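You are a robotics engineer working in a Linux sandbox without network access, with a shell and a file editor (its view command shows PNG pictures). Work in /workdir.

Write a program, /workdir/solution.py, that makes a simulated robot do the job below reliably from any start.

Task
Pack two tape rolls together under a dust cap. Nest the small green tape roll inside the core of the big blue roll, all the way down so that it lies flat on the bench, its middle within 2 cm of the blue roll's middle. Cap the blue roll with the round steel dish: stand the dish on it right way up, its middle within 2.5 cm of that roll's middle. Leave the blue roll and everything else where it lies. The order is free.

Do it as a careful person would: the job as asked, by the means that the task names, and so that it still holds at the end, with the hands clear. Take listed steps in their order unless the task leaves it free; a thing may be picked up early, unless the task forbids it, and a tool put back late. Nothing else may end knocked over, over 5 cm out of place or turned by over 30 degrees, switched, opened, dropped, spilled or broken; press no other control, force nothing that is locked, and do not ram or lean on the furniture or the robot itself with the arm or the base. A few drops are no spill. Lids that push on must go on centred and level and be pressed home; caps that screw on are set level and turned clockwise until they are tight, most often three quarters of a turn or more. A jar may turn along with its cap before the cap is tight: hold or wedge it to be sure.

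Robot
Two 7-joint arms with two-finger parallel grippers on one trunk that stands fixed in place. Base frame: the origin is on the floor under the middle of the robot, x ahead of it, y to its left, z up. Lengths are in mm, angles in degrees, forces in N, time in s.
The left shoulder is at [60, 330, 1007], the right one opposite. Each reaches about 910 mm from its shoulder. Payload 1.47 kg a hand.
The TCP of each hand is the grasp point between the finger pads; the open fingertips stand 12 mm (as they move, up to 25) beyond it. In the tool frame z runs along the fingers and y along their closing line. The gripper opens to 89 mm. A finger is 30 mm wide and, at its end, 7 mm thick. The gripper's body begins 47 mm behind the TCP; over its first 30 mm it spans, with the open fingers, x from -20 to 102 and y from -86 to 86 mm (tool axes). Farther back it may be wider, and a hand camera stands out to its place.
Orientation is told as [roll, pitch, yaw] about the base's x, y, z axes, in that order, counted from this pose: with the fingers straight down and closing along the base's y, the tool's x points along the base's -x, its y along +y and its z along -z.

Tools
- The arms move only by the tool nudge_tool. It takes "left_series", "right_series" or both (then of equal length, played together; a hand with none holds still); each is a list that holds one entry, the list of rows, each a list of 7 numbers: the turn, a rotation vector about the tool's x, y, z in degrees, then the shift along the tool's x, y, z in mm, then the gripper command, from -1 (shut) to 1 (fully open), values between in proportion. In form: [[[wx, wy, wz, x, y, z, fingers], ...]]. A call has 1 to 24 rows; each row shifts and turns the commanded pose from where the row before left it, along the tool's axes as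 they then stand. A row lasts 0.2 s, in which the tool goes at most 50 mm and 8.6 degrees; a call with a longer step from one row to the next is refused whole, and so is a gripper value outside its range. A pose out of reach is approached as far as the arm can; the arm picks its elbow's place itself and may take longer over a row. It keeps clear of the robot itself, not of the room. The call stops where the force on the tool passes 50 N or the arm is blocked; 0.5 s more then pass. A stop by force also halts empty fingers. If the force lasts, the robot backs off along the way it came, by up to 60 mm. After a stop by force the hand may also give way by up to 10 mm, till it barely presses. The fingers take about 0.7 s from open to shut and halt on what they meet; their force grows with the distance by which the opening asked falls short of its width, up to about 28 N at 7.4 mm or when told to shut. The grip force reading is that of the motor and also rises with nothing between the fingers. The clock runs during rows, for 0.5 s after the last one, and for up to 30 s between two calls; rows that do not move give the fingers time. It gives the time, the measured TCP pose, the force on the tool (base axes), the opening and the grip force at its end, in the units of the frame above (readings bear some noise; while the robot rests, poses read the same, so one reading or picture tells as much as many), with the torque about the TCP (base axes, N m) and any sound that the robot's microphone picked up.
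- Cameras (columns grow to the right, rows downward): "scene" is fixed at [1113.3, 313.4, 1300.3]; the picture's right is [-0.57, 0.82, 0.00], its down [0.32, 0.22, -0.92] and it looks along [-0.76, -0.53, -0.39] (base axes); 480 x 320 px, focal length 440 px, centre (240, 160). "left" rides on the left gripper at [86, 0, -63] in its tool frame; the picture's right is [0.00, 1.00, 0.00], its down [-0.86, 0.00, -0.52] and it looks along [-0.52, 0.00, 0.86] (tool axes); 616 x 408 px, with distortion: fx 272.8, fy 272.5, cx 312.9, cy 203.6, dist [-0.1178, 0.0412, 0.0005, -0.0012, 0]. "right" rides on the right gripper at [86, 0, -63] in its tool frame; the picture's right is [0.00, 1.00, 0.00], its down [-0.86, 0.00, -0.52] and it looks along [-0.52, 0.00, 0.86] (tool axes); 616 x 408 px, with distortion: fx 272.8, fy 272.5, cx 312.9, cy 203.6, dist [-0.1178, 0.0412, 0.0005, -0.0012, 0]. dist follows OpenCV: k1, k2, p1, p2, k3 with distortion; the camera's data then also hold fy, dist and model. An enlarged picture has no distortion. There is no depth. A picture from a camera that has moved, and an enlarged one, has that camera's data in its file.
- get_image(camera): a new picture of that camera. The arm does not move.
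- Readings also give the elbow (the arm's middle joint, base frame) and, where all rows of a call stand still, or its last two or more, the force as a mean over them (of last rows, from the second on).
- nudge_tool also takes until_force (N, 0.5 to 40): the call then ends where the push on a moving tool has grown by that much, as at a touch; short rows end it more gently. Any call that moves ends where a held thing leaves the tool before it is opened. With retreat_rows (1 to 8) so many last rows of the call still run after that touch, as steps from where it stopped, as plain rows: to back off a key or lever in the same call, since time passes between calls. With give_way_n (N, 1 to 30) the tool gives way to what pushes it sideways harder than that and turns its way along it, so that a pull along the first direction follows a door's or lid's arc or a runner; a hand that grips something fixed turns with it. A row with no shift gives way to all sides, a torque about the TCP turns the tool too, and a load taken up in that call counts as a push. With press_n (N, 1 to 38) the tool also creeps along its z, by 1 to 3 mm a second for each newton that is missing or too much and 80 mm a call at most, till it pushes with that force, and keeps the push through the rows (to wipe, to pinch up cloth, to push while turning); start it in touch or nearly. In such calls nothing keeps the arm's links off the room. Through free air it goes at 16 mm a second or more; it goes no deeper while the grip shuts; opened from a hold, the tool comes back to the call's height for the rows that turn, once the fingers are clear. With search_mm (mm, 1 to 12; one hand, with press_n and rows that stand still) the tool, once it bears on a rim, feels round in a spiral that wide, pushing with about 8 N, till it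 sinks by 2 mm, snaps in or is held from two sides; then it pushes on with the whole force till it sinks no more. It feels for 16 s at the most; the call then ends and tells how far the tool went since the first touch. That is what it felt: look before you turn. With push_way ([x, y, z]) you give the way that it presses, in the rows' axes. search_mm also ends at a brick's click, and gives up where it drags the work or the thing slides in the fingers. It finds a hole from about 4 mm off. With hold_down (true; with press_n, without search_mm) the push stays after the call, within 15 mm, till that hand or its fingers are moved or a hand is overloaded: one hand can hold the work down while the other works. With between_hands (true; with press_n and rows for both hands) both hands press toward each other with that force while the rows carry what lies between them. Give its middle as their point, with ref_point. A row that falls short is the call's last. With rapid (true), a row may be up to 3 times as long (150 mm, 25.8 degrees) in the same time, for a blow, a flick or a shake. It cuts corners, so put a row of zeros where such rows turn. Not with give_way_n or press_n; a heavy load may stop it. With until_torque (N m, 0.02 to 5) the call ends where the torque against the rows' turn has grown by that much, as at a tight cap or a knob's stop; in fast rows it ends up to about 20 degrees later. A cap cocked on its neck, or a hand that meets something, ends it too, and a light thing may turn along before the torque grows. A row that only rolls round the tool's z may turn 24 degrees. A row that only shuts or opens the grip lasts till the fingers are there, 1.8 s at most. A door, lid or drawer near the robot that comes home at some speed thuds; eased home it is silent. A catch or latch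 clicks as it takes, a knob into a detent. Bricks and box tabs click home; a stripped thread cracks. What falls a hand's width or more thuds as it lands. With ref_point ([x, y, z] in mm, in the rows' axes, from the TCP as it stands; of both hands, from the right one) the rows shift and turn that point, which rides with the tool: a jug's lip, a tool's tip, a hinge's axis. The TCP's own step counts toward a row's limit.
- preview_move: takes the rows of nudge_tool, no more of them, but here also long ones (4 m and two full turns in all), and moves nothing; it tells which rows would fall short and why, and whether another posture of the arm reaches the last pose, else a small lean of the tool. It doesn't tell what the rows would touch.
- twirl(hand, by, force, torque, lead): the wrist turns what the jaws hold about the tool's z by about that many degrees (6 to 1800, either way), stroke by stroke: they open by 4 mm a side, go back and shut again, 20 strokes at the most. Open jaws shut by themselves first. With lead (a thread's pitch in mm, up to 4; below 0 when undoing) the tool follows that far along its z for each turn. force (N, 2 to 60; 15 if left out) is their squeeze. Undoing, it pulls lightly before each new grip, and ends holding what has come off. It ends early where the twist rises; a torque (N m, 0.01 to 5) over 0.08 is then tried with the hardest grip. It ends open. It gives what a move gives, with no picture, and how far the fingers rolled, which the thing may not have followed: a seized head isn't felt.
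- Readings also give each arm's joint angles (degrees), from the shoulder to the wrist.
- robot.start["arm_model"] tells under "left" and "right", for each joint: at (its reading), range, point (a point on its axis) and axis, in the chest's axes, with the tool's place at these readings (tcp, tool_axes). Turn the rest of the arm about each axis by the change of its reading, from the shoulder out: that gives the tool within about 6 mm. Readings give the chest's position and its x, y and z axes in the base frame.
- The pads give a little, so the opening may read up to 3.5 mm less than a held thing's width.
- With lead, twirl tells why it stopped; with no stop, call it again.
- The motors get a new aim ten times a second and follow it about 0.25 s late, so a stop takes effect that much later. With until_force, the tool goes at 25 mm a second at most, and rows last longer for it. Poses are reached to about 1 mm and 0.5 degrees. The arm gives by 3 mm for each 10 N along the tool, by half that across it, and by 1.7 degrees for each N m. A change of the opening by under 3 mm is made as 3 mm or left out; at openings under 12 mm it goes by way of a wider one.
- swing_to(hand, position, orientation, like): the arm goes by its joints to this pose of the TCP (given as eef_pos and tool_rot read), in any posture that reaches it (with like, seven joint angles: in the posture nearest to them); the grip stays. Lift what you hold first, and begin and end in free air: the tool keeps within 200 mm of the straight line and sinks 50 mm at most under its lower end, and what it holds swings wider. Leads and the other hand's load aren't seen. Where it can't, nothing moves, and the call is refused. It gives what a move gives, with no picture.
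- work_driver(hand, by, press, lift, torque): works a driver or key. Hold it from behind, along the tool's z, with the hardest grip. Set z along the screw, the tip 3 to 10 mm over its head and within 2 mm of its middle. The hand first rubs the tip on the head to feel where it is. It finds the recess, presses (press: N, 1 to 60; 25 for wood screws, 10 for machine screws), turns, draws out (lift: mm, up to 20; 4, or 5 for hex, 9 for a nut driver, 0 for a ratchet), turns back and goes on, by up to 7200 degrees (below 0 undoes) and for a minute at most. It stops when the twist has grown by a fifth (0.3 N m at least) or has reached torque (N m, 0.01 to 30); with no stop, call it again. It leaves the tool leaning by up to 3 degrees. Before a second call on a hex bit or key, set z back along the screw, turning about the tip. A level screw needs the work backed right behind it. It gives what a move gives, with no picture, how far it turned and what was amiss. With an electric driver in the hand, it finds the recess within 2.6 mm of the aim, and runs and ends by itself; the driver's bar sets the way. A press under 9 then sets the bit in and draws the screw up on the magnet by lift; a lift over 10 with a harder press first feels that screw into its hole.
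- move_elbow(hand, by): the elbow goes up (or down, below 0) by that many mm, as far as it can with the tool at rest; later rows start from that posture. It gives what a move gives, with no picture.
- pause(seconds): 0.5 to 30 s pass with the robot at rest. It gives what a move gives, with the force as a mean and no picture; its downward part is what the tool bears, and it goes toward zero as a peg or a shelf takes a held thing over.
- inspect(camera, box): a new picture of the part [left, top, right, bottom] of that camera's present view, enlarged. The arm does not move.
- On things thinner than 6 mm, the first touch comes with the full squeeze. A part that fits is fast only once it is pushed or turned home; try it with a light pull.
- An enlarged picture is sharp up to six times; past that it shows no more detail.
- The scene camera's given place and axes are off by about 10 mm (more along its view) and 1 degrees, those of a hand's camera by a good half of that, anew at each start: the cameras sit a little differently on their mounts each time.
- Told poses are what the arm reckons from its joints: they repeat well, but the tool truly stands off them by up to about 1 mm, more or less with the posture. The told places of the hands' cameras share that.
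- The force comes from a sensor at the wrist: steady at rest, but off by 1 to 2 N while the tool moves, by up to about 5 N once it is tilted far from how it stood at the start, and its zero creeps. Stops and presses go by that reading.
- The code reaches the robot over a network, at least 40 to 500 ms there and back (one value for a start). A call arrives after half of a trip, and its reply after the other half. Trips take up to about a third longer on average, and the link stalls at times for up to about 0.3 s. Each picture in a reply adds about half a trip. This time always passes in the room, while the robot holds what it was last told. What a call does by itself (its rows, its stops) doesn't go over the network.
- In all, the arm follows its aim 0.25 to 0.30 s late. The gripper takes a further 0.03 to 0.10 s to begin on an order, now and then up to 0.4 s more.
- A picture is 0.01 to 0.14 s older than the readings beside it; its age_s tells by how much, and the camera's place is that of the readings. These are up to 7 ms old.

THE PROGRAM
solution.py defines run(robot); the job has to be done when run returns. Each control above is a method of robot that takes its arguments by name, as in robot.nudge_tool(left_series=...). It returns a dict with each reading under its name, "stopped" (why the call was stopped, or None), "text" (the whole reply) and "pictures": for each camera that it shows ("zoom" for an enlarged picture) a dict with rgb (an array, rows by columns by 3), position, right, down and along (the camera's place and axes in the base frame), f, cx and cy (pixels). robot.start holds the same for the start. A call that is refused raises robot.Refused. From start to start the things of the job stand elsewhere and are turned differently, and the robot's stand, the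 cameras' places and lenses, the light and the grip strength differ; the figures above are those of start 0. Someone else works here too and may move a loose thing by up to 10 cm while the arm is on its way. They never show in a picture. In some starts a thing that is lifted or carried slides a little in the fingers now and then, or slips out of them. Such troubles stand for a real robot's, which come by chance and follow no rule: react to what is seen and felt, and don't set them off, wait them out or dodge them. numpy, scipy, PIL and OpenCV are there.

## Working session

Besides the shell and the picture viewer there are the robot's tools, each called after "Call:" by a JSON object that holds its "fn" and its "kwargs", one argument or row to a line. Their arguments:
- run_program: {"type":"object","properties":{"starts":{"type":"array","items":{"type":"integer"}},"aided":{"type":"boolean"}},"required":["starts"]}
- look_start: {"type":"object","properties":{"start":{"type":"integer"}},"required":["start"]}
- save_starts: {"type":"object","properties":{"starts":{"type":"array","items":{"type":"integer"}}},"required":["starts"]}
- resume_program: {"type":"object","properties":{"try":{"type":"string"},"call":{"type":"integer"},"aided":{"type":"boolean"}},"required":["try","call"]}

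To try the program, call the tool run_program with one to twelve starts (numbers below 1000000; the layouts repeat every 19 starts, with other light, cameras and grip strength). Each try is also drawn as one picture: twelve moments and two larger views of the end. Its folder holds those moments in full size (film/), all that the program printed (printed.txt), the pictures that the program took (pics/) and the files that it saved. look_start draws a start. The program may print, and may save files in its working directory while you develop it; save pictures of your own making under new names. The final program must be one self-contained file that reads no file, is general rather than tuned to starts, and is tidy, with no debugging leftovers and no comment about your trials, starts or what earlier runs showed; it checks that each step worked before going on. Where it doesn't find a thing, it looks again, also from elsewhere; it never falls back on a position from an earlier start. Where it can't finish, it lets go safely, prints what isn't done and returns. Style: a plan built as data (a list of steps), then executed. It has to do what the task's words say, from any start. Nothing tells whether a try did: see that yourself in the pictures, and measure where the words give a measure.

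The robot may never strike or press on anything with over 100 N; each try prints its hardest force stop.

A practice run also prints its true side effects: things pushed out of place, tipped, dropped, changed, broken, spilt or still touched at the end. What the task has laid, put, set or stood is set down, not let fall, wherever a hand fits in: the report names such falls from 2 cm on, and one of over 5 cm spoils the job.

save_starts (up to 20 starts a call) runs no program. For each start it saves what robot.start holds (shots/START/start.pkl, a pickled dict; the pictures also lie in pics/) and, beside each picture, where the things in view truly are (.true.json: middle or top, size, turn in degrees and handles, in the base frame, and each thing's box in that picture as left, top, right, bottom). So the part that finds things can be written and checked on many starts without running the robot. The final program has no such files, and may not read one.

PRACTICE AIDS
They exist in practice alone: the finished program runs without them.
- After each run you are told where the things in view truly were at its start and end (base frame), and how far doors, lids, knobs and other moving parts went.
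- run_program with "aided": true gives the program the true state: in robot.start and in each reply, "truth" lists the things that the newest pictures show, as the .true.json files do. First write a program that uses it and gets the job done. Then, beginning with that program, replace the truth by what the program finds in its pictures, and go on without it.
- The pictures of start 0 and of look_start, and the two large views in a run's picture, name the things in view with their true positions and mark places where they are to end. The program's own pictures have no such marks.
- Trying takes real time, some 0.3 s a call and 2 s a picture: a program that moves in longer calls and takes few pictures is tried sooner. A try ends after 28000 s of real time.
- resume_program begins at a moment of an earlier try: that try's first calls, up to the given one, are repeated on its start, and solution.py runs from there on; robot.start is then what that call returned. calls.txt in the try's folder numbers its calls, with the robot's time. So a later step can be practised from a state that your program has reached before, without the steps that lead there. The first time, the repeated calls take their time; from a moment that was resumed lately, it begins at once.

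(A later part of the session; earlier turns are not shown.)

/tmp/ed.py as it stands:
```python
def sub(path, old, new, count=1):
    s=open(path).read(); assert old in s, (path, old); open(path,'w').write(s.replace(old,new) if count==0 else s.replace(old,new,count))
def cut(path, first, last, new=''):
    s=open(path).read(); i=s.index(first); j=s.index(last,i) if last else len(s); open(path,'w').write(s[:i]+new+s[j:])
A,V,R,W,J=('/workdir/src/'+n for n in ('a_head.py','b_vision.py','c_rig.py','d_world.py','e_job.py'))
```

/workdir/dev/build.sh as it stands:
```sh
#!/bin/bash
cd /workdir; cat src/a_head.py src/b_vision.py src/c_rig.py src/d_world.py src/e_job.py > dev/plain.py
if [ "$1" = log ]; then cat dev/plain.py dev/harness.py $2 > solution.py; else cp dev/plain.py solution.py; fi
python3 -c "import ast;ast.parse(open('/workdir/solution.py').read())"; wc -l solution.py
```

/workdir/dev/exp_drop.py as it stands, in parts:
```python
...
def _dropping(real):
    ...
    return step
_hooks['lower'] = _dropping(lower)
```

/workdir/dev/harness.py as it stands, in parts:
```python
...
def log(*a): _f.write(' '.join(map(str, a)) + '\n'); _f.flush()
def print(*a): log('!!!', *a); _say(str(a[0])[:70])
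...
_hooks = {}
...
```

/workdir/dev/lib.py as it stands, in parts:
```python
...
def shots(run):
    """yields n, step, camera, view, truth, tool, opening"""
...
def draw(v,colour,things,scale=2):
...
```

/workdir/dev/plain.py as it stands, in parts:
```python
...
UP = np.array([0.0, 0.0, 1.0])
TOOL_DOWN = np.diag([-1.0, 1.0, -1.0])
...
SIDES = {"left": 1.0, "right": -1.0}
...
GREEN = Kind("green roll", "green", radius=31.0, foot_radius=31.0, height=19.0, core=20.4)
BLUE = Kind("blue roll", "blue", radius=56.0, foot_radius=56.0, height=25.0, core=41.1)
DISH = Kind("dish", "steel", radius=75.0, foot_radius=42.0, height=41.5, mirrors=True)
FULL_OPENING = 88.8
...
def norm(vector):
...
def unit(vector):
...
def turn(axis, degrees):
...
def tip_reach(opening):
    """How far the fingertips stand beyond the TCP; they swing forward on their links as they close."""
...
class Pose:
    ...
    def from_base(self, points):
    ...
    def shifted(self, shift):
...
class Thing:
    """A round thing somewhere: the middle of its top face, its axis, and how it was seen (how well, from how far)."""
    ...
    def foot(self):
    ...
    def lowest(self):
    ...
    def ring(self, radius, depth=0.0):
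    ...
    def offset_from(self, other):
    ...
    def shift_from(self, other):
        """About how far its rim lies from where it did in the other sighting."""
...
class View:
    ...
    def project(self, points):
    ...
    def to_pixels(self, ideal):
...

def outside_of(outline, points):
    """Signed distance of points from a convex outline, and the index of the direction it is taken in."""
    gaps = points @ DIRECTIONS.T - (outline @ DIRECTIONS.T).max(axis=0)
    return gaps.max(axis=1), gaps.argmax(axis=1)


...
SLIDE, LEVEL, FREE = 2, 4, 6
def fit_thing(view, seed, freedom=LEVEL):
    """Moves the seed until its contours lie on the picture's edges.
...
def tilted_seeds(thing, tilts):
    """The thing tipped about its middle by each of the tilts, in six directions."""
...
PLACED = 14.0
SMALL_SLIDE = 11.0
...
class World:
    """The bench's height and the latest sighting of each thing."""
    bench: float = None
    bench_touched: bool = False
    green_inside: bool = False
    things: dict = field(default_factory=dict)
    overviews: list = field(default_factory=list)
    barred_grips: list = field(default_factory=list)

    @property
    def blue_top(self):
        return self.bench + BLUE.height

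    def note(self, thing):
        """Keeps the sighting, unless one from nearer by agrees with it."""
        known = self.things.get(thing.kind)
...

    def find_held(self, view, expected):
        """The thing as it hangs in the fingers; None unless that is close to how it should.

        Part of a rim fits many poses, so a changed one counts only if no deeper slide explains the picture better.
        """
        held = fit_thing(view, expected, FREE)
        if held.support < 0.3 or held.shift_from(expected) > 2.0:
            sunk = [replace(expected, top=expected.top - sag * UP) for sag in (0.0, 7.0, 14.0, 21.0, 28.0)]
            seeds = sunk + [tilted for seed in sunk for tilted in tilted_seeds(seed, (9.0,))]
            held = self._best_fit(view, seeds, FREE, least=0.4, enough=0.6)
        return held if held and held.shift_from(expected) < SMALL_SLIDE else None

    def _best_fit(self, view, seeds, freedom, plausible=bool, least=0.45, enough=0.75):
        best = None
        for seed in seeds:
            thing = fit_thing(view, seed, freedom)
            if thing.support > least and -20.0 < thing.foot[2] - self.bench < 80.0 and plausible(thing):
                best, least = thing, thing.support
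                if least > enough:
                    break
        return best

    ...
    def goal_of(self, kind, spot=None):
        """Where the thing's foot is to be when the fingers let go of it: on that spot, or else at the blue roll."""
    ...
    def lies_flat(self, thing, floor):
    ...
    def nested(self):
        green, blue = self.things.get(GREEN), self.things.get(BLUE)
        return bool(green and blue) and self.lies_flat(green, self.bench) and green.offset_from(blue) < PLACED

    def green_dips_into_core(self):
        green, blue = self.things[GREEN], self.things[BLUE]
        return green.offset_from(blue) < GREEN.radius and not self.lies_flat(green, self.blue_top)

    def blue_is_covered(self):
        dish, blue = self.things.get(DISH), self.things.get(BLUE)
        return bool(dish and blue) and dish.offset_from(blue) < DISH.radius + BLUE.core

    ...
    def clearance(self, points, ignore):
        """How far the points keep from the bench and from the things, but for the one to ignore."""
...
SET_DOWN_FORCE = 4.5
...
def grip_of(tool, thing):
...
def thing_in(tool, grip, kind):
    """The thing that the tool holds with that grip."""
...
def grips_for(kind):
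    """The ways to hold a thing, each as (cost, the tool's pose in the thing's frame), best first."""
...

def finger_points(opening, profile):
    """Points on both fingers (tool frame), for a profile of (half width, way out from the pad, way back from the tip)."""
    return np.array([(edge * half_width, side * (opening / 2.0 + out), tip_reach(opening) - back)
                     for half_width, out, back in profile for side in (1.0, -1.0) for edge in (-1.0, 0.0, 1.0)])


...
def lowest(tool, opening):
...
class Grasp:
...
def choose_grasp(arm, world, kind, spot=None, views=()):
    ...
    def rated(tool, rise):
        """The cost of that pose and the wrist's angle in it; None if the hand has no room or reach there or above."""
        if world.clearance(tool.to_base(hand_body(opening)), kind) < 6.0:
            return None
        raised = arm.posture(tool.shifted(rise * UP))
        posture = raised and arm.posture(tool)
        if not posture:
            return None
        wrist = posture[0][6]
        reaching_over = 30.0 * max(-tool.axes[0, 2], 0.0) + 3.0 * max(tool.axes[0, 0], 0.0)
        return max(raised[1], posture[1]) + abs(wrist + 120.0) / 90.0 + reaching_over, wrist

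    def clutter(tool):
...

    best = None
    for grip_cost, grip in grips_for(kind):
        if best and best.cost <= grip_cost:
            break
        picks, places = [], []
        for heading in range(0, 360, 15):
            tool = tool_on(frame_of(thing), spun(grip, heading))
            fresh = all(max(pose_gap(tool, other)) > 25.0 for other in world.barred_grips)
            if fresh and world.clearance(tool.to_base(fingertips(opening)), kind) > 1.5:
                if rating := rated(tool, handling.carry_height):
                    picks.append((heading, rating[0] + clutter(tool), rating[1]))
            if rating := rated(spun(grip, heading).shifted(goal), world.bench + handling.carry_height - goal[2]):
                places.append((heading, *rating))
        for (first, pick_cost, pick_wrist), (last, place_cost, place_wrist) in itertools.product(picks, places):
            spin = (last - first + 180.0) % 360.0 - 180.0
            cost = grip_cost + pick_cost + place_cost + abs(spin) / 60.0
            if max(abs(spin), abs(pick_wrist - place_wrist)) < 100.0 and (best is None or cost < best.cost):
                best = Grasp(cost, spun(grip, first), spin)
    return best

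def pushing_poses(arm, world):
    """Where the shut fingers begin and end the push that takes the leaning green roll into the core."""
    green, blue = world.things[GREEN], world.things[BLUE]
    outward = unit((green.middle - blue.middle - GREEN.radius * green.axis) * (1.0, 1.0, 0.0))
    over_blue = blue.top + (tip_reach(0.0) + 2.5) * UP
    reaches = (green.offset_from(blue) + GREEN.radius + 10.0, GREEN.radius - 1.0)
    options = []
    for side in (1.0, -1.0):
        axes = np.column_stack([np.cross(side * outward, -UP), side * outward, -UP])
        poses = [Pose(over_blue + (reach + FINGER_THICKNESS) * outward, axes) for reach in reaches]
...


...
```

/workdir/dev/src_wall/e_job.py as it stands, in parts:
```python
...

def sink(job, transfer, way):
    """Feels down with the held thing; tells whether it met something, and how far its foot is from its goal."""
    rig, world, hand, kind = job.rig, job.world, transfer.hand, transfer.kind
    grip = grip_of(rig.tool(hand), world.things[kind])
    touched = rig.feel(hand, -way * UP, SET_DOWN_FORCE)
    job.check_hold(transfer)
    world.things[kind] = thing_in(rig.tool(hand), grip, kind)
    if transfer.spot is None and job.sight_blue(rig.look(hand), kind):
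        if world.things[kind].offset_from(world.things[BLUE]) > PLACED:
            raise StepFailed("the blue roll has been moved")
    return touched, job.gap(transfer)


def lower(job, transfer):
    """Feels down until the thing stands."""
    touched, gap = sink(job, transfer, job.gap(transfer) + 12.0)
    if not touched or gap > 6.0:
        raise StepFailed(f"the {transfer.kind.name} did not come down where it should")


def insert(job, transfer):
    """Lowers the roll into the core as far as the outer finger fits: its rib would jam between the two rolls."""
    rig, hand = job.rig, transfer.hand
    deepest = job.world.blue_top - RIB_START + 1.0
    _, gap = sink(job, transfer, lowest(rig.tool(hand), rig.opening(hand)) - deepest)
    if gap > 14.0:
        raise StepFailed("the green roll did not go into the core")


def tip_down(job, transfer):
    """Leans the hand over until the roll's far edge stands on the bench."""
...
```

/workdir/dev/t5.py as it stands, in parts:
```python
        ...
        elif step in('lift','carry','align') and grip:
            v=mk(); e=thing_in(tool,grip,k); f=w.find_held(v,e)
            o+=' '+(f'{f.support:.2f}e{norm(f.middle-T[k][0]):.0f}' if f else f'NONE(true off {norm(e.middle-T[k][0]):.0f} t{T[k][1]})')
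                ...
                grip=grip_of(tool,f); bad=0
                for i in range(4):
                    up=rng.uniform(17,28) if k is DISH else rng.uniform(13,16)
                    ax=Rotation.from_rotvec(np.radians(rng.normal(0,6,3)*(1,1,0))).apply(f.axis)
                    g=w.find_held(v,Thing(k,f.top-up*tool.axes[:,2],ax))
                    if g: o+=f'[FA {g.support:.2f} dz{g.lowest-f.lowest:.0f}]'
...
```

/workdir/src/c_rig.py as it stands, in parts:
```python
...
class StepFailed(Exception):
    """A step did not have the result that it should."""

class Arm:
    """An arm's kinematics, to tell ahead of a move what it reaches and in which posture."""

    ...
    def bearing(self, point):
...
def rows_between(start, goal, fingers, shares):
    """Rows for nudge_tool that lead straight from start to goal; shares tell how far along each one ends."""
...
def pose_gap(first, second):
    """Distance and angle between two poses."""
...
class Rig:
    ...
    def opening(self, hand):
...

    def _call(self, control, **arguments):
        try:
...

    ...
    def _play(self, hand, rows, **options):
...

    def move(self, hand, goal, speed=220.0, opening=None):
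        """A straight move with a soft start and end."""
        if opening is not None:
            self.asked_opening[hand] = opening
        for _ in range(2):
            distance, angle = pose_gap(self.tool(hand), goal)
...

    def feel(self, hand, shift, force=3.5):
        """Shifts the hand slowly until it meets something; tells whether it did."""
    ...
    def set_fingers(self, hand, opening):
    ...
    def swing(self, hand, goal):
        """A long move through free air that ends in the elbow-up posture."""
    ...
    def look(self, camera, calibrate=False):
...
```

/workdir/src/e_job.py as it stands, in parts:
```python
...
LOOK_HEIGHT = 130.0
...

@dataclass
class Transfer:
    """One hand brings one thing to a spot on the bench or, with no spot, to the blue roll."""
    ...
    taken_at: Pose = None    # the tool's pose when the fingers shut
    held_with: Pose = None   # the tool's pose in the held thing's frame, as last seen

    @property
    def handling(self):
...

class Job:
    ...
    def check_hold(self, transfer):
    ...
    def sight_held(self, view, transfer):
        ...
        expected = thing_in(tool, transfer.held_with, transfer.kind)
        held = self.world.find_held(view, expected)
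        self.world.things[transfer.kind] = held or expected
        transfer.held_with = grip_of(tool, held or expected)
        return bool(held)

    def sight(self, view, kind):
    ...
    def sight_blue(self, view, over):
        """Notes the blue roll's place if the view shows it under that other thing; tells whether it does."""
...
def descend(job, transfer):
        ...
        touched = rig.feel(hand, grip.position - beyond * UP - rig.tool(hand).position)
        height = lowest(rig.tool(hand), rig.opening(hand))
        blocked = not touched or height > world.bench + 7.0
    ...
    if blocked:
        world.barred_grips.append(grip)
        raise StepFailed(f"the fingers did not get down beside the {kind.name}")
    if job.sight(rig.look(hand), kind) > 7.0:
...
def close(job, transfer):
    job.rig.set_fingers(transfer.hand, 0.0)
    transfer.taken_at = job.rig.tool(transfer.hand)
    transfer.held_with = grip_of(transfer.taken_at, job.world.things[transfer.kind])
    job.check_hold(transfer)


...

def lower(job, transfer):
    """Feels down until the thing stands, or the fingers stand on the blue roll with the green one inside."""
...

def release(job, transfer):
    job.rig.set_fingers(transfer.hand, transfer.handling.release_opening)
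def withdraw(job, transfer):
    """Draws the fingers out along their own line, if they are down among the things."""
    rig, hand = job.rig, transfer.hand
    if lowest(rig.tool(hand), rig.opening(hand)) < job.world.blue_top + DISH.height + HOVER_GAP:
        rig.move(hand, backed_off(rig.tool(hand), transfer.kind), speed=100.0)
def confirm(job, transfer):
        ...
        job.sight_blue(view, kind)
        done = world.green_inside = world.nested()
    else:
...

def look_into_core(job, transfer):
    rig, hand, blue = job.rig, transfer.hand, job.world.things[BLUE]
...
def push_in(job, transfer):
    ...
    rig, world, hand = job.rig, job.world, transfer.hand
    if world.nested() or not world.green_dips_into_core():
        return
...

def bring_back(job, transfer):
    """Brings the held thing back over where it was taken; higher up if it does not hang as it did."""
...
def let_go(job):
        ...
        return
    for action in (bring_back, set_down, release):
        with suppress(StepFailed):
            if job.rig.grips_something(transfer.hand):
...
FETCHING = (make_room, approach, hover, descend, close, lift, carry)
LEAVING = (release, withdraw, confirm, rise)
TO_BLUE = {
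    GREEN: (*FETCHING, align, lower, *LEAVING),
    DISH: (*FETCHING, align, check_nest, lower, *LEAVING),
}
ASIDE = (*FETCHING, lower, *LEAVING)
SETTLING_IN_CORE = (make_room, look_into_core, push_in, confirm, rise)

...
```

```bash
cd /workdir && cat > /tmp/e6.py <<'EOF'
exec(open('/tmp/ed.py').read())
cut(J,'def lower(job','def release(job','''def sink(job, transfer, way):
    """Feels down that far with the held thing; tells whether it met something."""
    touched = job.rig.feel(transfer.hand, -way * UP, SET_DOWN_FORCE)
    job.check_hold(transfer)
    job.world.things[transfer.kind] = thing_in(job.rig.tool(transfer.hand), transfer.held_with, transfer.kind)
    return touched


def lower(job, transfer):
    """Feels down until the thing stands."""
    things, kind = job.world.things, transfer.kind
    floor = job.world.goal_of(kind, transfer.spot)[2]
    if not sink(job, transfer, things[kind].foot[2] - floor + 12.0) or things[kind].foot[2] > floor + 6.0:
        raise StepFailed(f"the {kind.name} did not come down where it should")


def lower_into_core(job, transfer):
    """Lowers the roll until the fingertips stand on the blue one; any deeper, they would jam in the core as they open."""
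    sink(job, transfer, job.rig.lowest(transfer.hand) - job.world.blue_top + 1.5)
    if job.rig.lowest(transfer.hand) > job.world.blue_top + 3.0:
        raise StepFailed("the green roll did not go into the core")


def check_centred(job, transfer):
    things, kind = job.world.things, transfer.kind
    if job.sight_blue(job.rig.look(transfer.hand), kind) and things[kind].offset_from(things[BLUE]) > PLACED:
        raise StepFailed("the blue roll has been moved")


''')
sub(J,'GREEN: (*FETCHING, align, lower, *LEAVING)','GREEN: (*FETCHING, align, lower_into_core, check_centred, *LEAVING)')
sub(J,'check_nest, lower, *LEAVING)','check_nest, lower, check_centred, *LEAVING)')
sub(J,'lowest(rig.tool(hand), rig.opening(hand))','rig.lowest(hand)',0)
sub(J,'''    rig, hand = job.rig, transfer.hand
    rig.feel(hand, (job.world.bench - rig.lowest(hand)) * UP, SET_DOWN_FORCE)''','''    job.rig.feel(transfer.hand, (job.world.bench - job.rig.lowest(transfer.hand)) * UP, SET_DOWN_FORCE)''')
sub(R,'''    def _call(self''','''    def lowest(self, hand):
        """The height of the fingers' lowest point."""
        return lowest(self.tool(hand), self.opening(hand))

    def _call(self''')
sub(W,'''        return bool(green and blue) and self.lies_flat(green, self.bench) and green.offset_from(blue) < PLACED
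''','''        return (bool(green and blue) and green.offset_from(blue) < PLACED
                and self.lies_flat(green, self.bench) and self.lies_flat(blue, self.bench))
''')
# the hand's shape goes next to the rest of its description
s=open(W).read(); i=s.index('def finger_points('); j=s.index('@dataclass\nclass Grasp'); shape=s[i:j]; open(W,'w').write(s[:i]+s[j:])
sub(R,'class Arm:',shape+'class Arm:')
sub('/workdir/dev/exp_drop.py',"_hooks['lower'] = _dropping(lower)","_hooks['lower'] = _dropping(lower); _hooks['lower_into_core'] = _dropping(lower_into_core)")
EOF
python3 /tmp/e6.py
cat > dev/exp_lean.py <<'EOF'

_count = [0]
def _leaning(job, t):
    if _count[0] < 1:
        _count[0] += 1
        rig, w, h = job.rig, job.world, t.hand
        tool = rig.tool(h); blue = w.things[BLUE]
        out = unit(tool.axes[:, 1] * (1, 1, 0))
        rig.move(h, tool.shifted(30 * out), 60.0); rig.feel(h, -20 * UP); rig.set_fingers(h, 72.0)
        rig.move(h, rig.tool(h).shifted(45 * UP), 100.0); rig.set_fingers(h, 0.0)
        p = Pose(blue.top + 78 * out + (tip_reach(0.0) + 4) * UP, tool.axes)
        rig.move(h, p.shifted(35 * UP), 100.0); rig.move(h, p, 60.0); rig.move(h, p.shifted(-8 * out), 30.0)
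        for i in range(20):
            rig._play(h, rows_between(rig.tool(h), p.shifted(-(9 + i) * out), -1.0, [0.25, 0.5, 0.75, 1.0]))
            g = job.rig.robot.truth[GREEN]; rig.look(h); g = job.rig.robot.truth[GREEN]
            if g['tilt'] > 5 or g['centre'][2] < 890: break
        rig.move(h, rig.tool(h).shifted(3 * out + 45 * UP), 60.0)
        raise StepFailed('TEST LEAN')
    return lower_into_core(job, t)
_leaning.__name__ = 'lower_into_core'
_hooks['lower_into_core'] = _leaning
EOF
dev/build.sh log dev/exp_lean.py
```

```text
1452 solution.py
```

Call:
{"fn": "run_program", "kwargs": {
  "starts": [44,46],
  "aided": true
}}

```text
start 44: the program ran to its end; ended at 239 s after 207 calls; force stops 0; side effects: none; picture: runs/025_start44/film.png
truly, at the start (base frame, mm): insulating tape middle [559.0, -114.0, 869.0], turned 25.0 degrees; bench front top [620.0, 175.0, 860.0], turned -90.0 degrees; parts dish middle [593.0, 388.0, 881.0], turned -70.0 degrees; masking tape middle [531.0, 31.0, 872.0], turned -90.0 degrees; insulating tape middle [660.0, -133.0, 869.0], turned -90.0 degrees
truly, at the end (base frame, mm): bench front top [620.0, 175.0, 860.0], turned -90.0 degrees; parts dish middle [533.0, 30.0, 906.0], turned -64.0 degrees; masking tape middle [531.0, 31.0, 872.0], turned -90.0 degrees
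truly, parts that move: transmitter switch turns from -12 (shut) to 12 (open) degrees: -12 at the start, -12 to -12 on the way, -12 at the end; aileron trim knob turns from -90 (shut) to 90 (open) degrees: -0 at the start, -0 to -0 on the way, -0 at the end; flap lever turns from -25 (shut) to 25 (open) degrees: -25 at the start, -25 to -25 on the way, -25 at the end; aileron stick turns from 0 (shut) to 25 (open) degrees: 0 at the start, 0 to 0 on the way, 0 at the end; tester switch turns from -12 (shut) to 12 (open) degrees: -12 at the start, -12 to -12 on the way, -12 at the end; servo horn turns from -62 (shut) to 62 (open) degrees: 20 at the start, 20 to 20 on the way, 20 at the end; tester knob turns from -120 (shut) to 120 (open) degrees: -0 at the start, -0 to -0 on the way, -0 at the end; tweezers prong turns from 0 (shut) to 5 (open) degrees: -0 at the start, -0 to -0 on the way, -0 at the end
Setback: TEST LEAN.
Setback: the dish has slid in the fingers.
Setback: the dish has slid in the fingers.
Setback: the dish has slid in the fingers.
Setback: the dish has slid in the fingers.

start 46: the program ran to its end; ended at 87 s after 82 calls; force stops 0; side effects: none; picture: runs/025_start46/film.png
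truly, at the start (base frame, mm): insulating tape middle [538.0, -252.0, 869.0], turned 103.0 degrees; bench front top [520.0, 175.0, 860.0], turned -90.0 degrees; parts dish middle [509.0, 141.0, 881.0], turned -64.0 degrees; masking tape middle [446.0, -71.0, 872.0], turned -90.0 degrees; insulating tape middle [452.0, -300.0, 869.0], turned -90.0 degrees
truly, at the end (base frame, mm): bench front top [520.0, 175.0, 860.0], turned -90.0 degrees; parts dish middle [445.0, -71.0, 906.0], turned -66.0 degrees; masking tape middle [446.0, -71.0, 872.0], turned -90.0 degrees; insulating tape middle [452.0, -300.0, 869.0], turned -90.0 degrees; bench scale tare button middle [689.0, -620.0, 879.0], slid to -0.0 (shut 0.0, open 2.0); servo horn middle [719.0, -361.0, 901.0], turned to 20.0 degrees (shut -62.0, open 62.0); flight battery middle [716.0, 412.0, 876.0], turned -90.0 degrees; test servo lead middle [714.0, -431.0, 861.0]; black test servo middle [715.0, -350.0, 879.0], turned -90.0 degrees; vice jaw middle [400.0, -880.0, 930.0], slid to 0.0 (shut 0.0, open 80.0)
truly, parts that move: aileron trim knob turns from -90 (shut) to 90 (open) degrees: -0 at the start, -0 to -0 on the way, -0 at the end; servo horn turns from -62 (shut) to 62 (open) degrees: 20 at the start, 20 to 20 on the way, 20 at the end; transmitter switch turns from -12 (shut) to 12 (open) degrees: -12 at the start, -12 to -12 on the way, -12 at the end; aileron stick turns from 0 (shut) to 25 (open) degrees: 0 at the start, 0 to 0 on the way, 0 at the end; flap lever turns from -25 (shut) to 25 (open) degrees: -25 at the start, -25 to -25 on the way, -25 at the end; tester switch turns from -12 (shut) to 12 (open) degrees: -12 at the start, -12 to -12 on the way, -12 at the end; tester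 knob turns from -120 (shut) to 120 (open) degrees: -0 at the start, -0 to -0 on the way, -0 at the end; bench scale tare button slides from 0 (shut) to 2 (open) mm: -0 at the start, -0 to -0 on the way, -0 at the end
Setback: TEST LEAN.
```

```bash
cd /workdir && for s in 44 46; do grep -v "pic " runs/025_start$s/out.txt | cut -c1-170 | grep -B7 -A1 "TEST LEAN"; echo; done; grep -B7 "has slid" runs/025_start44/out.txt | cut -c1-190
```

```text
   33 nudge t 33.3 r [569.6, 100.1, 914.9] [0, 0, -30] F [-0.2, 0.2, 0.1] o 0.0 17.0 s[593,388,881] b[531,31,872] g[546,57,894] 
   34 nudge t 34.5 r [564.7, 92.9, 914.3] [0, 0, -30] F [-0.3, 0.1, 0.0] o 0.0 17.4 s[593,388,881] b[531,31,872] g[544,53,894] 
   35 nudge t 35.9 r [564.3, 91.8, 913.9] [0, 0, -30] F [-0.4, 0.2, 0.2] o 0.0 17.0 s[593,388,881] b[531,31,872] g[543,53,895] 
   37 nudge t 37.4 r [564.3, 91.8, 913.9] [0, 0, -30] F [-0.3, 0.0, 0.2] o 0.0 17.9 s[593,388,881] b[531,31,872] g[543,53,894] 
   39 nudge t 38.8 r [563.3, 90.6, 915.2] [0, 0, -30] F [-0.1, 0.6, 0.4] o 0.0 17.0 s[593,388,881] b[531,31,872] g[536,42,887]/42 
   41 nudge t 40.7 r [564.8, 92.9, 959.0] [0, 0, -30] F [-0.5, 0.3, 0.0] o 0.0 16.4 s[593,388,881] b[531,31,872] g[532,32,869] 
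   = cpu 0.1 bench 860.8 | s [-1.4  1.5  0.6] t0 s0.83 | b [-1.1  1.5  1.3] t0 s0.56 | g [-1.8  0.4 38. ] t1 s0.88
!!! Setback: TEST LEAN.
> let_go

   34 nudge t 37.4 r [481.1, -11.0, 913.4] [0, 0, -30] F [-0.2, -0.1, -0.1] o 0.0 20.2 s[509,141,881] b[446,-71,872] g[460,-49,894] 
   35 nudge t 38.8 r [480.2, -11.4, 913.4] [0, 0, -30] F [-0.1, 0.2, 0.2] o 0.0 19.8 s[509,141,881] b[446,-71,872] g[460,-50,894] 
   37 nudge t 40.5 r [479.3, -12.0, 914.7] [0, 0, -30] F [0.0, 0.1, 0.1] o 0.0 20.1 s[509,141,881] b[446,-71,872] g[460,-50,894] 
   39 nudge t 42.0 r [479.5, -11.9, 913.4] [0, 0, -30] F [0.1, 0.1, 0.2] o 0.0 19.6 s[509,141,881] b[446,-71,872] g[459,-50,894] 
   41 nudge t 43.5 r [478.4, -14.4, 913.5] [0, 0, -30] F [0.1, 0.1, 0.1] o 0.0 20.5 s[509,141,881] b[446,-71,872] g[446,-72,869] 
   43 nudge t 45.4 r [480.2, -11.4, 958.5] [0, 0, -30] F [0.0, 0.1, 0.0] o 0.0 20.3 s[509,141,881] b[446,-71,872] g[446,-72,869] 
   = cpu 0.1 bench 860.4 | s [3.2 3.1 0.2] t0 s1.00 | b [-0.4  0.   0.9] t0 s0.68 | g [-0.5  0.2 38. ] t0 s0.81
!!! Setback: TEST LEAN.
> let_go

   61 nudge t 65.7 l [554.2, 97.7, 941.5] [20, 0, 0] F [0.0, 0.0, -2.2] o 6.0 27.3 s[554,168,925]/1 b[531,31,872] g[532,32,869] 
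   62 pic left
   63 nudge t 66.8 l [549.6, 69.0, 941.6] [20, 0, 0] F [0.4, 0.1, -2.3] o 6.0 27.9 s[550,140,926]/1 b[531,31,872] g[532,32,869] 
   64 pic left
   65 nudge t 68.0 l [545.4, 38.1, 941.3] [20, 0, 0] F [0.0, 0.0, -2.6] o 6.0 27.6 s[545,109,925]/1 b[531,31,872] g[532,32,869] 
   66 pic left
   = cpu 1.5 bench 860.8 | s [-0.5 -0.5  0.3] t1 s0.00 | b [ 0.4 -0.6  1.3] t0 s0.92 | g [-2.9  3.   1.3] t0 s0.81
!!! Setback: the dish has slid in the fingers.
--
   92 nudge t 101.9 l [550.8, 66.6, 942.9] [20, 0, 0] F [-0.1, -0.2, -2.4] o 6.0 27.7 s[551,137,926]/1 b[531,31,872] g[532,32,869] 
   93 pic left
   94 nudge t 103.1 l [545.3, 36.9, 940.9] [20, 0, 0] F [-0.2, -0.1, -2.7] o 6.0 27.7 s[545,108,924]/1 b[531,31,872] g[532,32,869] 
   95 pic left
   96 nudge t 105.5 l [540.5, 6.8, 943.8] [20, 0, 0] F [-0.1, -0.2, -2.4] o 6.0 27.3 s[540,78,927]/1 b[531,31,872] g[532,32,869] 
   97 pic left
   = cpu 4.1 bench 860.8 | s [-0.1  0.4 -0.4] t1 s0.00 | b [ 0.1 -0.9  1.3] t0 s0.69 | g [-2.9  3.   1.3] t0 s0.81
!!! Setback: the dish has slid in the fingers.
--
   126 nudge t 143.7 l [545.0, 37.1, 942.0] [20, 0, 0] F [-0.1, -0.2, -2.5] o 6.0 27.9 s[545,108,926] b[531,31,872] g[532,32,869] 
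   127 pic left
   128 nudge t 146.1 l [539.7, 7.6, 942.8] [20, 0, 0] F [-0.5, -0.4, -2.2] o 6.0 27.4 s[540,78,927] b[531,31,872] g[532,32,869] 
   129 pic left
   130 nudge t 147.3 l [535.1, -22.3, 941.2] [20, 0, 0] F [-0.1, 0.0, -2.4] o 6.0 27.2 s[535,48,925] b[531,31,872] g[532,32,869] 
   131 pic left
   = cpu 3.1 bench 860.8 | s [-1.7 -0.2 -0.1] t1 s0.00 | b [-0.6 -1.3  1.3] t0 s0.57 | g [-2.9  3.   1.3] t0 s0.81
!!! Setback: the dish has slid in the fingers.
--
   159 nudge t 181.4 l [545.3, 36.5, 941.2] [20, 0, 0] F [-0.1, -0.2, -2.5] o 6.0 27.5 s[545,107,925] b[531,31,872] g[532,32,869] 
   160 pic left
   161 nudge t 183.9 l [539.5, 7.0, 942.1] [20, 0, 0] F [-0.3, -0.2, -2.4] o 6.0 27.6 s[540,77,926] b[531,31,872] g[532,32,869] 
   162 pic left
   163 nudge t 186.4 l [535.0, -22.8, 942.2] [20, 0, 0] F [0.0, -0.2, -2.5] o 6.0 27.4 s[535,48,926] b[531,31,872] g[532,32,869] 
   164 pic left
   = cpu 4.4 bench 860.8 | s [-0.5 -0.5  0.1] t1 s0.00 | b [-0.4 -1.   1.3] t0 s0.56 | g [-2.9  3.   1.3] t0 s0.81
!!! Setback: the dish has slid in the fingers.
```

```bash
cd /workdir && cat > dev/sh_edges.py <<'EOF'
exec(open('/workdir/dev/lib.py').read())
from PIL import Image
ims=[]
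for a in sys.argv[1:]:
    run,ns=a.split(':'); ns=[int(x) for x in ns.split(',')]
    for n,step,h,mk,T,tool,op in shots('/workdir/runs/'+run):
        if n in ns:
            v=mk(); t=Thing(DISH,T[DISH][0]+20.75*UP); f=fit_thing(v,t,FREE); print(n,f.support,f.top-t.top,f.tilt)
            ims.append(draw(v,'steel',[t],1))
c=2; im=Image.new('RGB',(616*c,408*((len(ims)+c-1)//c)))
for k,i in enumerate(ims): im.paste(Image.fromarray(i),((k%c)*616,(k//c)*408))
im.save('/tmp/g.png')
EOF
python3 dev/sh_edges.py 025_start44:62,66,97,131
```

```text
62 0.5277777777777778 [-0.9 -0.8 -0.3] 1.2496636845278828
66 0.4166666666666667 [-1.3 -0.1 -0.1] 1.1657222305950252
97 0.3333333333333333 [-1.8  0.1 -0. ] 1.0542136594457372
131 0.3888888888888889 [-2.5 -0.3  0.5] 0.8792994358809082
```

View /tmp/g.png

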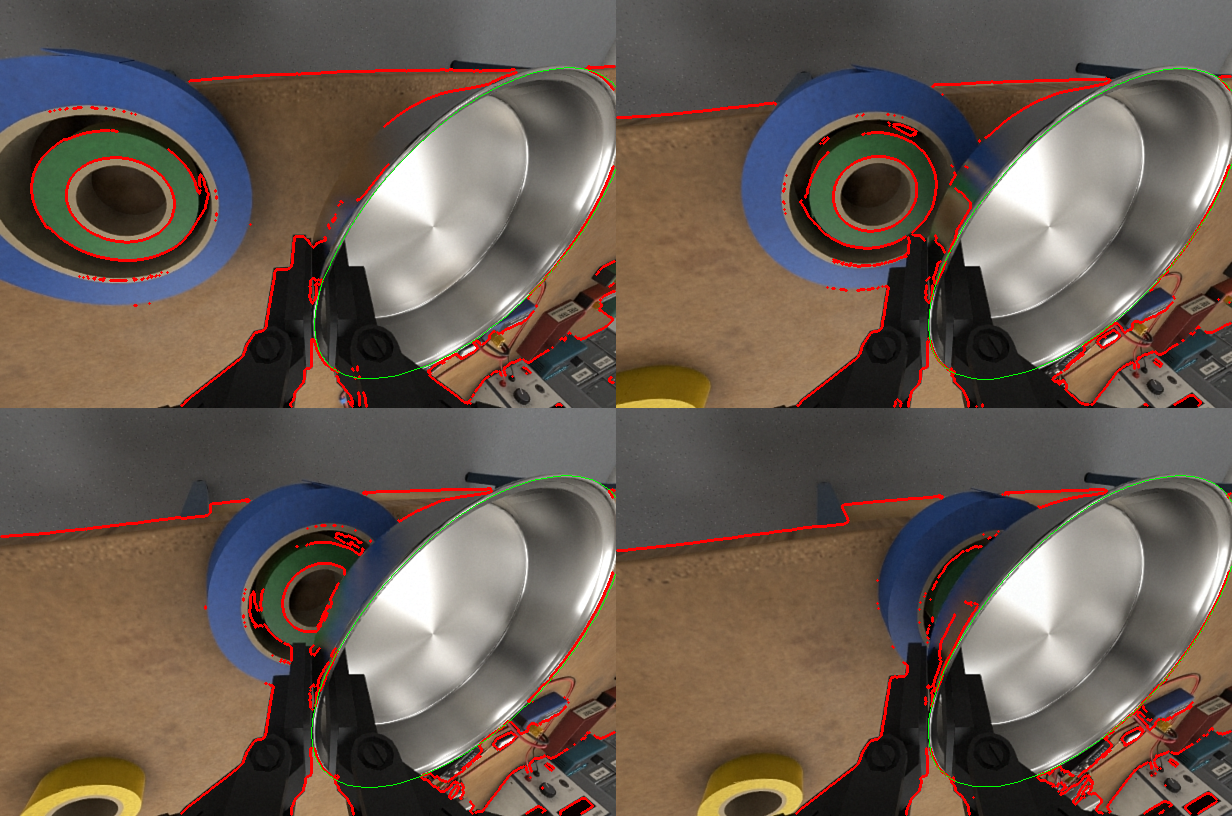

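```bash
cd /workdir && cat > dev/t6.py <<'EOF'
exec(open('/workdir/dev/lib.py').read())
def pattern(v):
    b=np.log(v.brightness+20); g=cv2.GaussianBlur(b,(0,0),1.0)
    return np.sqrt(np.hypot(*np.gradient(g)))
def pattern2(v):
    b=np.log(v.brightness+20); return np.tanh((cv2.GaussianBlur(b,(0,0),1.0)-cv2.GaussianBlur(b,(0,0),4.0))/0.04)
def mask(v,t):
    m=np.zeros(v.brightness.shape,np.uint8); cv2.fillPoly(m,[v.to_pixels(v.project(t.ring(t.kind.radius))).astype(np.int32)],1)
    return (m>0)&(cv2.erode(v.brightness,np.ones((9,9)))>45)
for run in sys.argv[1:]:
    o=''; prev=None
    for n,step,h,mk,T,tool,op in shots(run):
        if step=='descend': prev=None; o+=' |'
        elif step in('lift','carry','align') and op<12 and DISH in T and T[DISH][0][2]>882:
            v=mk(); t=Thing(DISH,T[DISH][0]+20.75*UP); P=pattern2(v); rel=tool.from_base(T[DISH][0])
            if prev:
                m=prev[1]; c=lambda a:np.corrcoef(a[m],prev[0][m])[0,1]
                o+=f' {c(P):.2f}(d{norm(rel-prev[2]):.0f} r{pose_gap(tool,prev[3])[1]:.0f} {max(c(np.roll(P,s,(0,1))) for s in ((12,0),(-12,0),(0,12),(0,-12),(9,-9),(-9,9))):.2f})'
            prev=P,mask(v,t),rel,tool
    if '(' in o: print(run[5:],o.replace('| |','|'),flush=True)
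EOF
ls -d runs/00[6-9]* runs/01[0189]* runs/02[0-25]* | xargs -P 2 -n 8 python3 dev/t6.py | cut -c1-330
```

```text
007_start7  | 0.85(d2 r0 0.15) 0.83(d0 r0 0.18)
007_start8  | 0.88(d1 r1 0.07) 0.88(d1 r0 0.07)
007_start9  | 0.54(d2 r15 0.03) -0.07(d7 r0 0.32)
008_start12  | 0.86(d1 r0 0.11) 0.89(d1 r0 0.09)
006_start2  | -0.03(d12 r1 0.18) 0.83(d1 r5 0.08)
007_start10  | 0.78(d1 r15 0.06) 0.89(d0 r0 0.03)
008_start13  | 0.35(d3 r0 0.05) 0.87(d2 r0 0.01)
007_start11  | 0.97(d1 r0 0.01) 0.79(d1 r1 0.12)
008_start14  | 0.63(d1 r30 0.05) 0.87(d1 r0 0.01)
007_start3  | 0.90(d0 r0 0.19) 0.80(d1 r0 0.16)
008_start15  | 0.83(d1 r0 0.11) 0.88(d1 r0 0.17) | 0.84(d1 r0 0.18) 0.89(d1 r0 0.20)
007_start4  | 0.57(d2 r45 0.06) 0.88(d1 r0 0.08)
007_start5  | 0.87(d1 r0 0.18) 0.85(d1 r0 0.21)
008_start16  | 0.70(d1 r0 0.10) 0.91(d1 r0 0.13) | 0.71(d1 r0 0.16) 0.89(d1 r0 0.17)
008_start17  | 0.71(d1 r0 0.05) 0.87(d1 r0 0.04)
010_start26  | | | 0.67(d3 r0 0.09) 0.84(d1 r0 0.12) | 0.97(d1 r0 -0.03) 0.89(d1 r0 0.04)
009_start1  | 0.78(d1 r0 0.16) 0.73(d1 r0 0.19)
011_start20  | | 0.77(d1 r0 0.08) 0.85(d1 r0 0.11)
009_start12  | -0.14(d6 r0 0.26) 0.88(d1 r0 0.10)
011_start23  | | 0.55(d1 r60 0.09) 0.84(d1 r1 0.06)
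010_start18  | 0.95(d1 r0 0.19) 0.86(d0 r0 0.18) | 0.99(d1 r0 0.24) 0.96(d1 r0 0.23)
011_start25  | 0.86(d1 r0 0.16) 0.90(d1 r0 0.15)
010_start19  | 0.14(d6 r0 0.22) 0.80(d1 r0 0.17) | 0.91(d0 r0 0.17) 0.85(d1 r0 0.15)
011_start27  | 0.86(d1 r0 0.21) 0.79(d1 r0 0.23)
018_start28  | 0.84(d1 r0 0.08) 0.78(d1 r0 0.04)
010_start21  | | 0.78(d1 r0 0.20) 0.85(d0 r0 0.22) | 0.50(d1 r45 0.10) 0.89(d0 r0 0.17)
018_start32  | 0.70(d0 r0 0.04) 0.85(d1 r0 0.02)
010_start22  | 0.86(d0 r0 0.10) 0.84(d1 r0 0.08) | 0.94(d1 r1 0.13) 0.87(d1 r0 0.13)
018_start33  | 0.67(d0 r0 0.15) 0.82(d1 r0 0.17)
018_start34  | 0.41(d2 r0 0.15) 0.90(d1 r0 0.20)
010_start24  | 0.88(d1 r0 0.16) 0.86(d1 r0 0.16) | 0.85(d1 r15 0.16) 0.86(d2 r0 0.15) 0.98(d1 r0 0.17)
019_start35  | | | 0.85(d0 r0 0.05) 0.83(d1 r0 0.06)
021_start41  | | 0.93(d0 r0 0.05) 0.81(d1 r1 0.07) | -0.03(d30 r18 0.07) 0.61(d0 r0 0.16)
019_start36  | | | -0.04(d7 r0 0.42) 0.85(d1 r0 0.01)
022_start39  | 0.78(d1 r0 0.17) 0.93(d1 r0 0.24) 0.93(d1 r0 0.27) 0.93(d1 r0 0.25) 0.94(d1 r0 0.26) 0.95(d1 r0 0.25) 0.97(d0 r0 0.25)
019_start37  | | | 0.95(d1 r0 0.22) 0.85(d1 r0 0.20)
020_start40  | 0.78(d1 r0 0.07) 0.84(d1 r0 0.08)
022_start40  | 0.41(d3 r0 0.04) 0.91(d2 r0 0.02) 0.96(d1 r0 0.04) 0.95(d1 r0 0.04) 0.94(d1 r0 0.04) 0.95(d1 r0 0.03) 0.99(d0 r0 0.02)
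020_start43  | 0.90(d1 r0 0.08) 0.87(d1 r0 0.12)
022_start41  | 0.37(d2 r0 0.13) 0.96(d1 r0 0.14) 0.96(d1 r0 0.16) 0.96(d0 r0 0.16) 0.96(d1 r0 0.17) 0.98(d1 r0 0.17) 0.98(d0 r0 0.16)
020_start56  | 0.93(d2 r0 0.16) 0.83(d1 r0 0.16)
022_start42  | 0.65(d0 r31 -0.02) 0.90(d1 r3 0.00) 0.94(d1 r3 -0.00) 0.95(d1 r3 -0.00) 0.95(d1 r3 0.01) 0.97(d1 r2 -0.02) 0.99(d0 r0 -0.00)
022_start43  | 0.90(d1 r0 0.12) 0.96(d1 r0 0.18) 0.96(d1 r0 0.18) 0.97(d1 r0 0.18) 0.96(d0 r0 0.17) 0.97(d0 r0 0.18) 0.99(d0 r0 0.18)
022_start56  | 0.92(d1 r0 0.18) 0.92(d1 r0 0.19) 0.91(d0 r0 0.21) 0.93(d1 r0 0.20) 0.96(d1 r0 0.22) 0.96(d1 r0 0.19) 0.99(d0 r0 0.19)
025_start44  | 0.83(d1 r0 0.08) 0.97(d1 r0 0.11) 0.97(d1 r0 0.11) | 0.85(d0 r0 0.09) 0.97(d1 r0 0.12) 0.98(d1 r0 0.12) 0.97(d1 r0 0.11) | 0.84(d1 r1 0.09) 0.97(d1 r0 0.11) 0.97(d0 r0 0.10) 0.97(d1 r0 0.09) 0.96(d1 r0 0.10) | 0.85(d0 r0 0.08) 0.97(d1 r0 0.12) 0.98(d0 r0 0.12) 0.98(d1 r0 0.10) 0.97(d0 r0 0.10) | 0.86(d1 r0 0.08) 0
025_start46  | 0.20(d4 r0 0.23) 0.94(d1 r0 0.16) 0.94(d1 r0 0.17) 0.94(d1 r0 0.18) 0.95(d1 r0 0.18) 0.96(d1 r0 0.19) 0.98(d0 r0 0.18)
```

```bash
cd /workdir && cat > /tmp/e7.py <<'EOF'
exec(open('/tmp/ed.py').read())
sub(V,'''def outside_of(outline, points):''','''def likeness(first, second, outline):
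    """How alike two pictures of one camera are within an outline (pixels), from -1 to 1; the dark fingers are left out."""
    inside = cv2.fillPoly(np.zeros(first.brightness.shape, np.uint8), [outline.astype(np.int32)], 1) > 0
    inside &= cv2.erode(first.brightness, np.ones((9, 9))) > 45.0
    if inside.sum() < 2000:
        return 0.0
    patterns = []
    for view in (first, second):
        fine, coarse = (cv2.GaussianBlur(np.log(view.brightness + 20.0), (0, 0), blur) for blur in (1.0, 4.0))
        patterns.append(np.tanh((fine - coarse) / 0.04)[inside])
    return float(np.corrcoef(*patterns)[0, 1])


def outside_of(outline, points):''')
cut(W,'    def find_held(self','    def _best_fit(','''    def find_held(self, view, expected, earlier_view):
        """The thing as it hangs in the fingers; None unless that is close to how it should.

        Part of a rim fits many poses. So where little of it shows, the thing must look as it did before,
        or else no deeper slide may explain the picture better.
        """
        held = fit_thing(view, expected, FREE)
        if held.support < 0.6:
            if likeness(earlier_view, view, view.to_pixels(view.project(expected.ring(expected.kind.radius)))) > 0.45:
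                return expected
            sunk = [replace(expected, top=expected.top - sag * UP) for sag in (0.0, 7.0, 14.0, 21.0, 28.0)]
            seeds = sunk + [tilted for seed in sunk for tilted in tilted_seeds(seed, (9.0,))]
            held = self._best_fit(view, seeds, FREE, least=0.4, enough=0.6)
        return held if held and held.shift_from(expected) < SMALL_SLIDE else None

''')
cut(W,'    def green_dips_into_core(','    def blue_is_covered')
cut(W,'\n\ndef pushing_poses(',None)
sub(W,'barred_grips: list','failed_grips: list')
sub(W,'''            fresh = all(max(pose_gap(tool, other)) > 25.0 for other in world.barred_grips)
            if fresh and world.clearance(''','''            if world.clearance(''')
sub(W,'rating[0] + clutter(tool), rating[1]','rating[0] + clutter(tool) + mistrust(tool), rating[1]')
sub(W,'''    best = None
    for grip_cost, grip in grips_for(kind):''','''    def mistrust(tool):
        gaps = [pose_gap(tool, failed) for failed in world.failed_grips]
        return 3.0 * sum(distance < 60.0 and angle < 25.0 for distance, angle in gaps)

    best = None
    for grip_cost, grip in grips_for(kind):''')
sub(J,'''        world.barred_grips.append(grip)
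''','')
sub(J,'''    held_with: Pose = None   # the tool's pose in the held thing's frame, as last seen
''','''    held_with: Pose = None   # the tool's pose in the held thing's frame
    held_view: View = None   # the last view that bore this out
''')
sub(J,'''        held = self.world.find_held(view, expected)
        self.world.things[transfer.kind] = held or expected
        transfer.held_with = grip_of(tool, held or expected)
        return bool(held)
''','''        held = self.world.find_held(view, expected, transfer.held_view)
        self.world.things[transfer.kind] = held or expected
        if held:
            transfer.held_with, transfer.held_view = grip_of(tool, held), view
        return bool(held)
''')
sub(J,'''    job.rig.set_fingers(transfer.hand, 0.0)
    transfer.taken_at = job.rig.tool(transfer.hand)
    transfer.held_with = grip_of(transfer.taken_at, job.world.things[transfer.kind])
''','''    job.rig.set_fingers(transfer.hand, 0.0)
    transfer.held_view = job.rig.look(transfer.hand)
    transfer.taken_at = job.rig.tool(transfer.hand)
    transfer.held_with = grip_of(transfer.taken_at, job.world.things[transfer.kind])
''')
cut(J,'def look_into_core(','def bring_back(','''def move_over_core(job, transfer):
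    rig, hand, blue = job.rig, transfer.hand, job.world.things[BLUE]
    heading = rig.arms[hand].bearing(blue.top) + SIDES[hand] * 30.0
    rig.swing(hand, Pose(blue.top + LOOK_HEIGHT * UP, turn("z", heading) @ TOOL_DOWN))
    rig.set_fingers(hand, FULL_OPENING)


''')
sub(J,'SETTLING_IN_CORE = (make_room, look_into_core, push_in, confirm, rise)','LOOKING_INTO_CORE = (make_room, move_over_core, confirm, rise)')
sub(J,'SETTLING_IN_CORE','LOOKING_INTO_CORE')
sub(J,'world.green_dips_into_core()','world.nested()')
sub(J,'''        return
    for action in (bring_back, set_down, release):''','''        return
    job.world.failed_grips.append(transfer.taken_at or job.rig.tool(transfer.hand))
    for action in (bring_back, set_down, release):''')
sub(R,'''    def move(self, hand, goal, speed=220.0, opening=None):
        """A straight move with a soft start and end."""
        if opening is not None:
            self.asked_opening[hand] = opening
''','''    def move(self, hand, goal, speed=220.0):
        """A straight move with a soft start and end."""
''')
sub('/workdir/dev/t5.py','f=w.find_held(v,e)','f=w.find_held(v,e,v0); v1=v0; v0=v')
sub('/workdir/dev/t5.py','g=w.find_held(v,Thing(k,f.top-up*tool.axes[:,2],ax))','u=mk(); u.brightness=np.roll(u.brightness,30,0); g=w.find_held(v,Thing(k,f.top-up*tool.axes[:,2],ax),u)')
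sub('/workdir/dev/t5.py','for i in range(4)','for i in range(1)')
EOF
python3 /tmp/e7.py; dev/build.sh; ls -d runs/00[69]* runs/019* runs/02[15]* runs/022_start4[01] | xargs -P 2 -n 4 python3 dev/t5.py; grep -h -A3 "> confirm.*dish" runs/0*/out.txt | grep -o "| s \[.*\] t[0-9]* s[0-9.]* | b" | grep -o "s[01]\.[0-9]*" | sort | uniq -c | head
```

```text
1357 solution.py
006_start0  | g 0.92e1 0.88e1 0.85e1 0.88e0
006_start1  | g | g | g 0.85e3 0.85e3 0.81e1 0.83e2
009_start12  | g 0.81e1 0.79e2 0.86e1 0.85e0 | s 0.00e1 0.53e4 0.00e4
006_start2  | g 0.79e3 0.85e2 0.76e2 | s 0.78e2 NONE(true off 12 t4)
019_start35  |  |  |  |  | s 0.86e2 0.69e2 0.61e4
009_start1  | g 0.81e2 0.79e2 0.75e1 | s 0.78e1 0.78e2 0.72e1
019_start36  |  |  |  |  | s 0.81e1 0.61e1 0.69e1
021_start38  | 
019_start37  |  |  |  |  | s 0.72e2 0.78e2 0.00e2
021_start41  |  |  | s 0.75e2 0.72e2 0.75e2 | s NONE(true off 1 t2)
021_start59  | 
022_start40  | g 0.72e2 0.81e2 0.76e2 0.65e2 0.76e1 0.76e1 0.76e2 | s 0.78e1 0.47e1 0.00e1 0.00e1 0.00e1 0.00e1 0.61e1 0.61e1
022_start41  | g 0.81e1 0.78e2 0.74e1 0.83e1 0.83e1 0.83e1 0.86e1 | s 0.00e2 0.53e0 0.00e0 0.00e0 0.00e0 0.00e1 0.00e1 0.00e1
025_start44  | g 0.86e1 0.86e1 0.82e1 0.82e1 0.83e1 0.88e2 0.88e1 | s 0.69e1 0.00e1 0.00e2 0.00e1 | s 0.75e1 0.00e1 0.00e1 0.00e1 0.00e0 | s 0.72e1 0.00e1 0.00e1 0.00e1 0.00e1 0.00e1 | s 0.72e0 0.00e1 0.00e1 0.00e0 0.00e1 0.00e1 | s 0.75e1 0.00e1 0.00e1 0.00e1 0.00e1 0.00e1 0.00e1 0.00e1
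025_start46  | g 0.81e1 0.81e1 0.78e1 0.75e1 0.81e1 0.81e1 0.78e1 | s 0.72e2 0.64e2 0.67e2 0.61e3 0.64e3 0.67e2 0.64e2 0.61e2
      1 s0.58
      1 s0.64
      2 s0.67
      1 s0.72
      2 s0.75
      1 s0.78
      3 s0.81
      8 s0.83
      9 s0.86
      7 s0.89
```

```bash
cd /workdir && cat > dev/exp_slide.py <<'EOF'

_carry_to = carry_to; _rows = rows_between; _arm = [None]; _left = None
def rows_between(a, b, f, shares):
    rows = _rows(a, b, f, shares)
    if _arm[0]:
        rows[0][6] = _arm[0] / 44.4 - 1; _arm[0] = None
    return rows
def carry_to(job, t, point, spin=0.0, speed=100.0):
    global _left
    if _left is None:
        rng = np.random.default_rng(int(job.world.things[BLUE].top[1] // 5) + 1000)
        _left = [(rng.uniform(60, 150), rng.uniform(9, 14)) for _ in range(3)]
    if t.kind is DISH and _left and job.world.things[DISH].offset_from(job.world.things[BLUE]) < _left[0][0] and speed > 100:
        d, _arm[0] = _left.pop(0); log('LOOSEN', d, _arm[0])
    return _carry_to(job, t, point, spin, speed)
EOF
dev/build.sh log dev/exp_slide.py
```

```text
1427 solution.py
```

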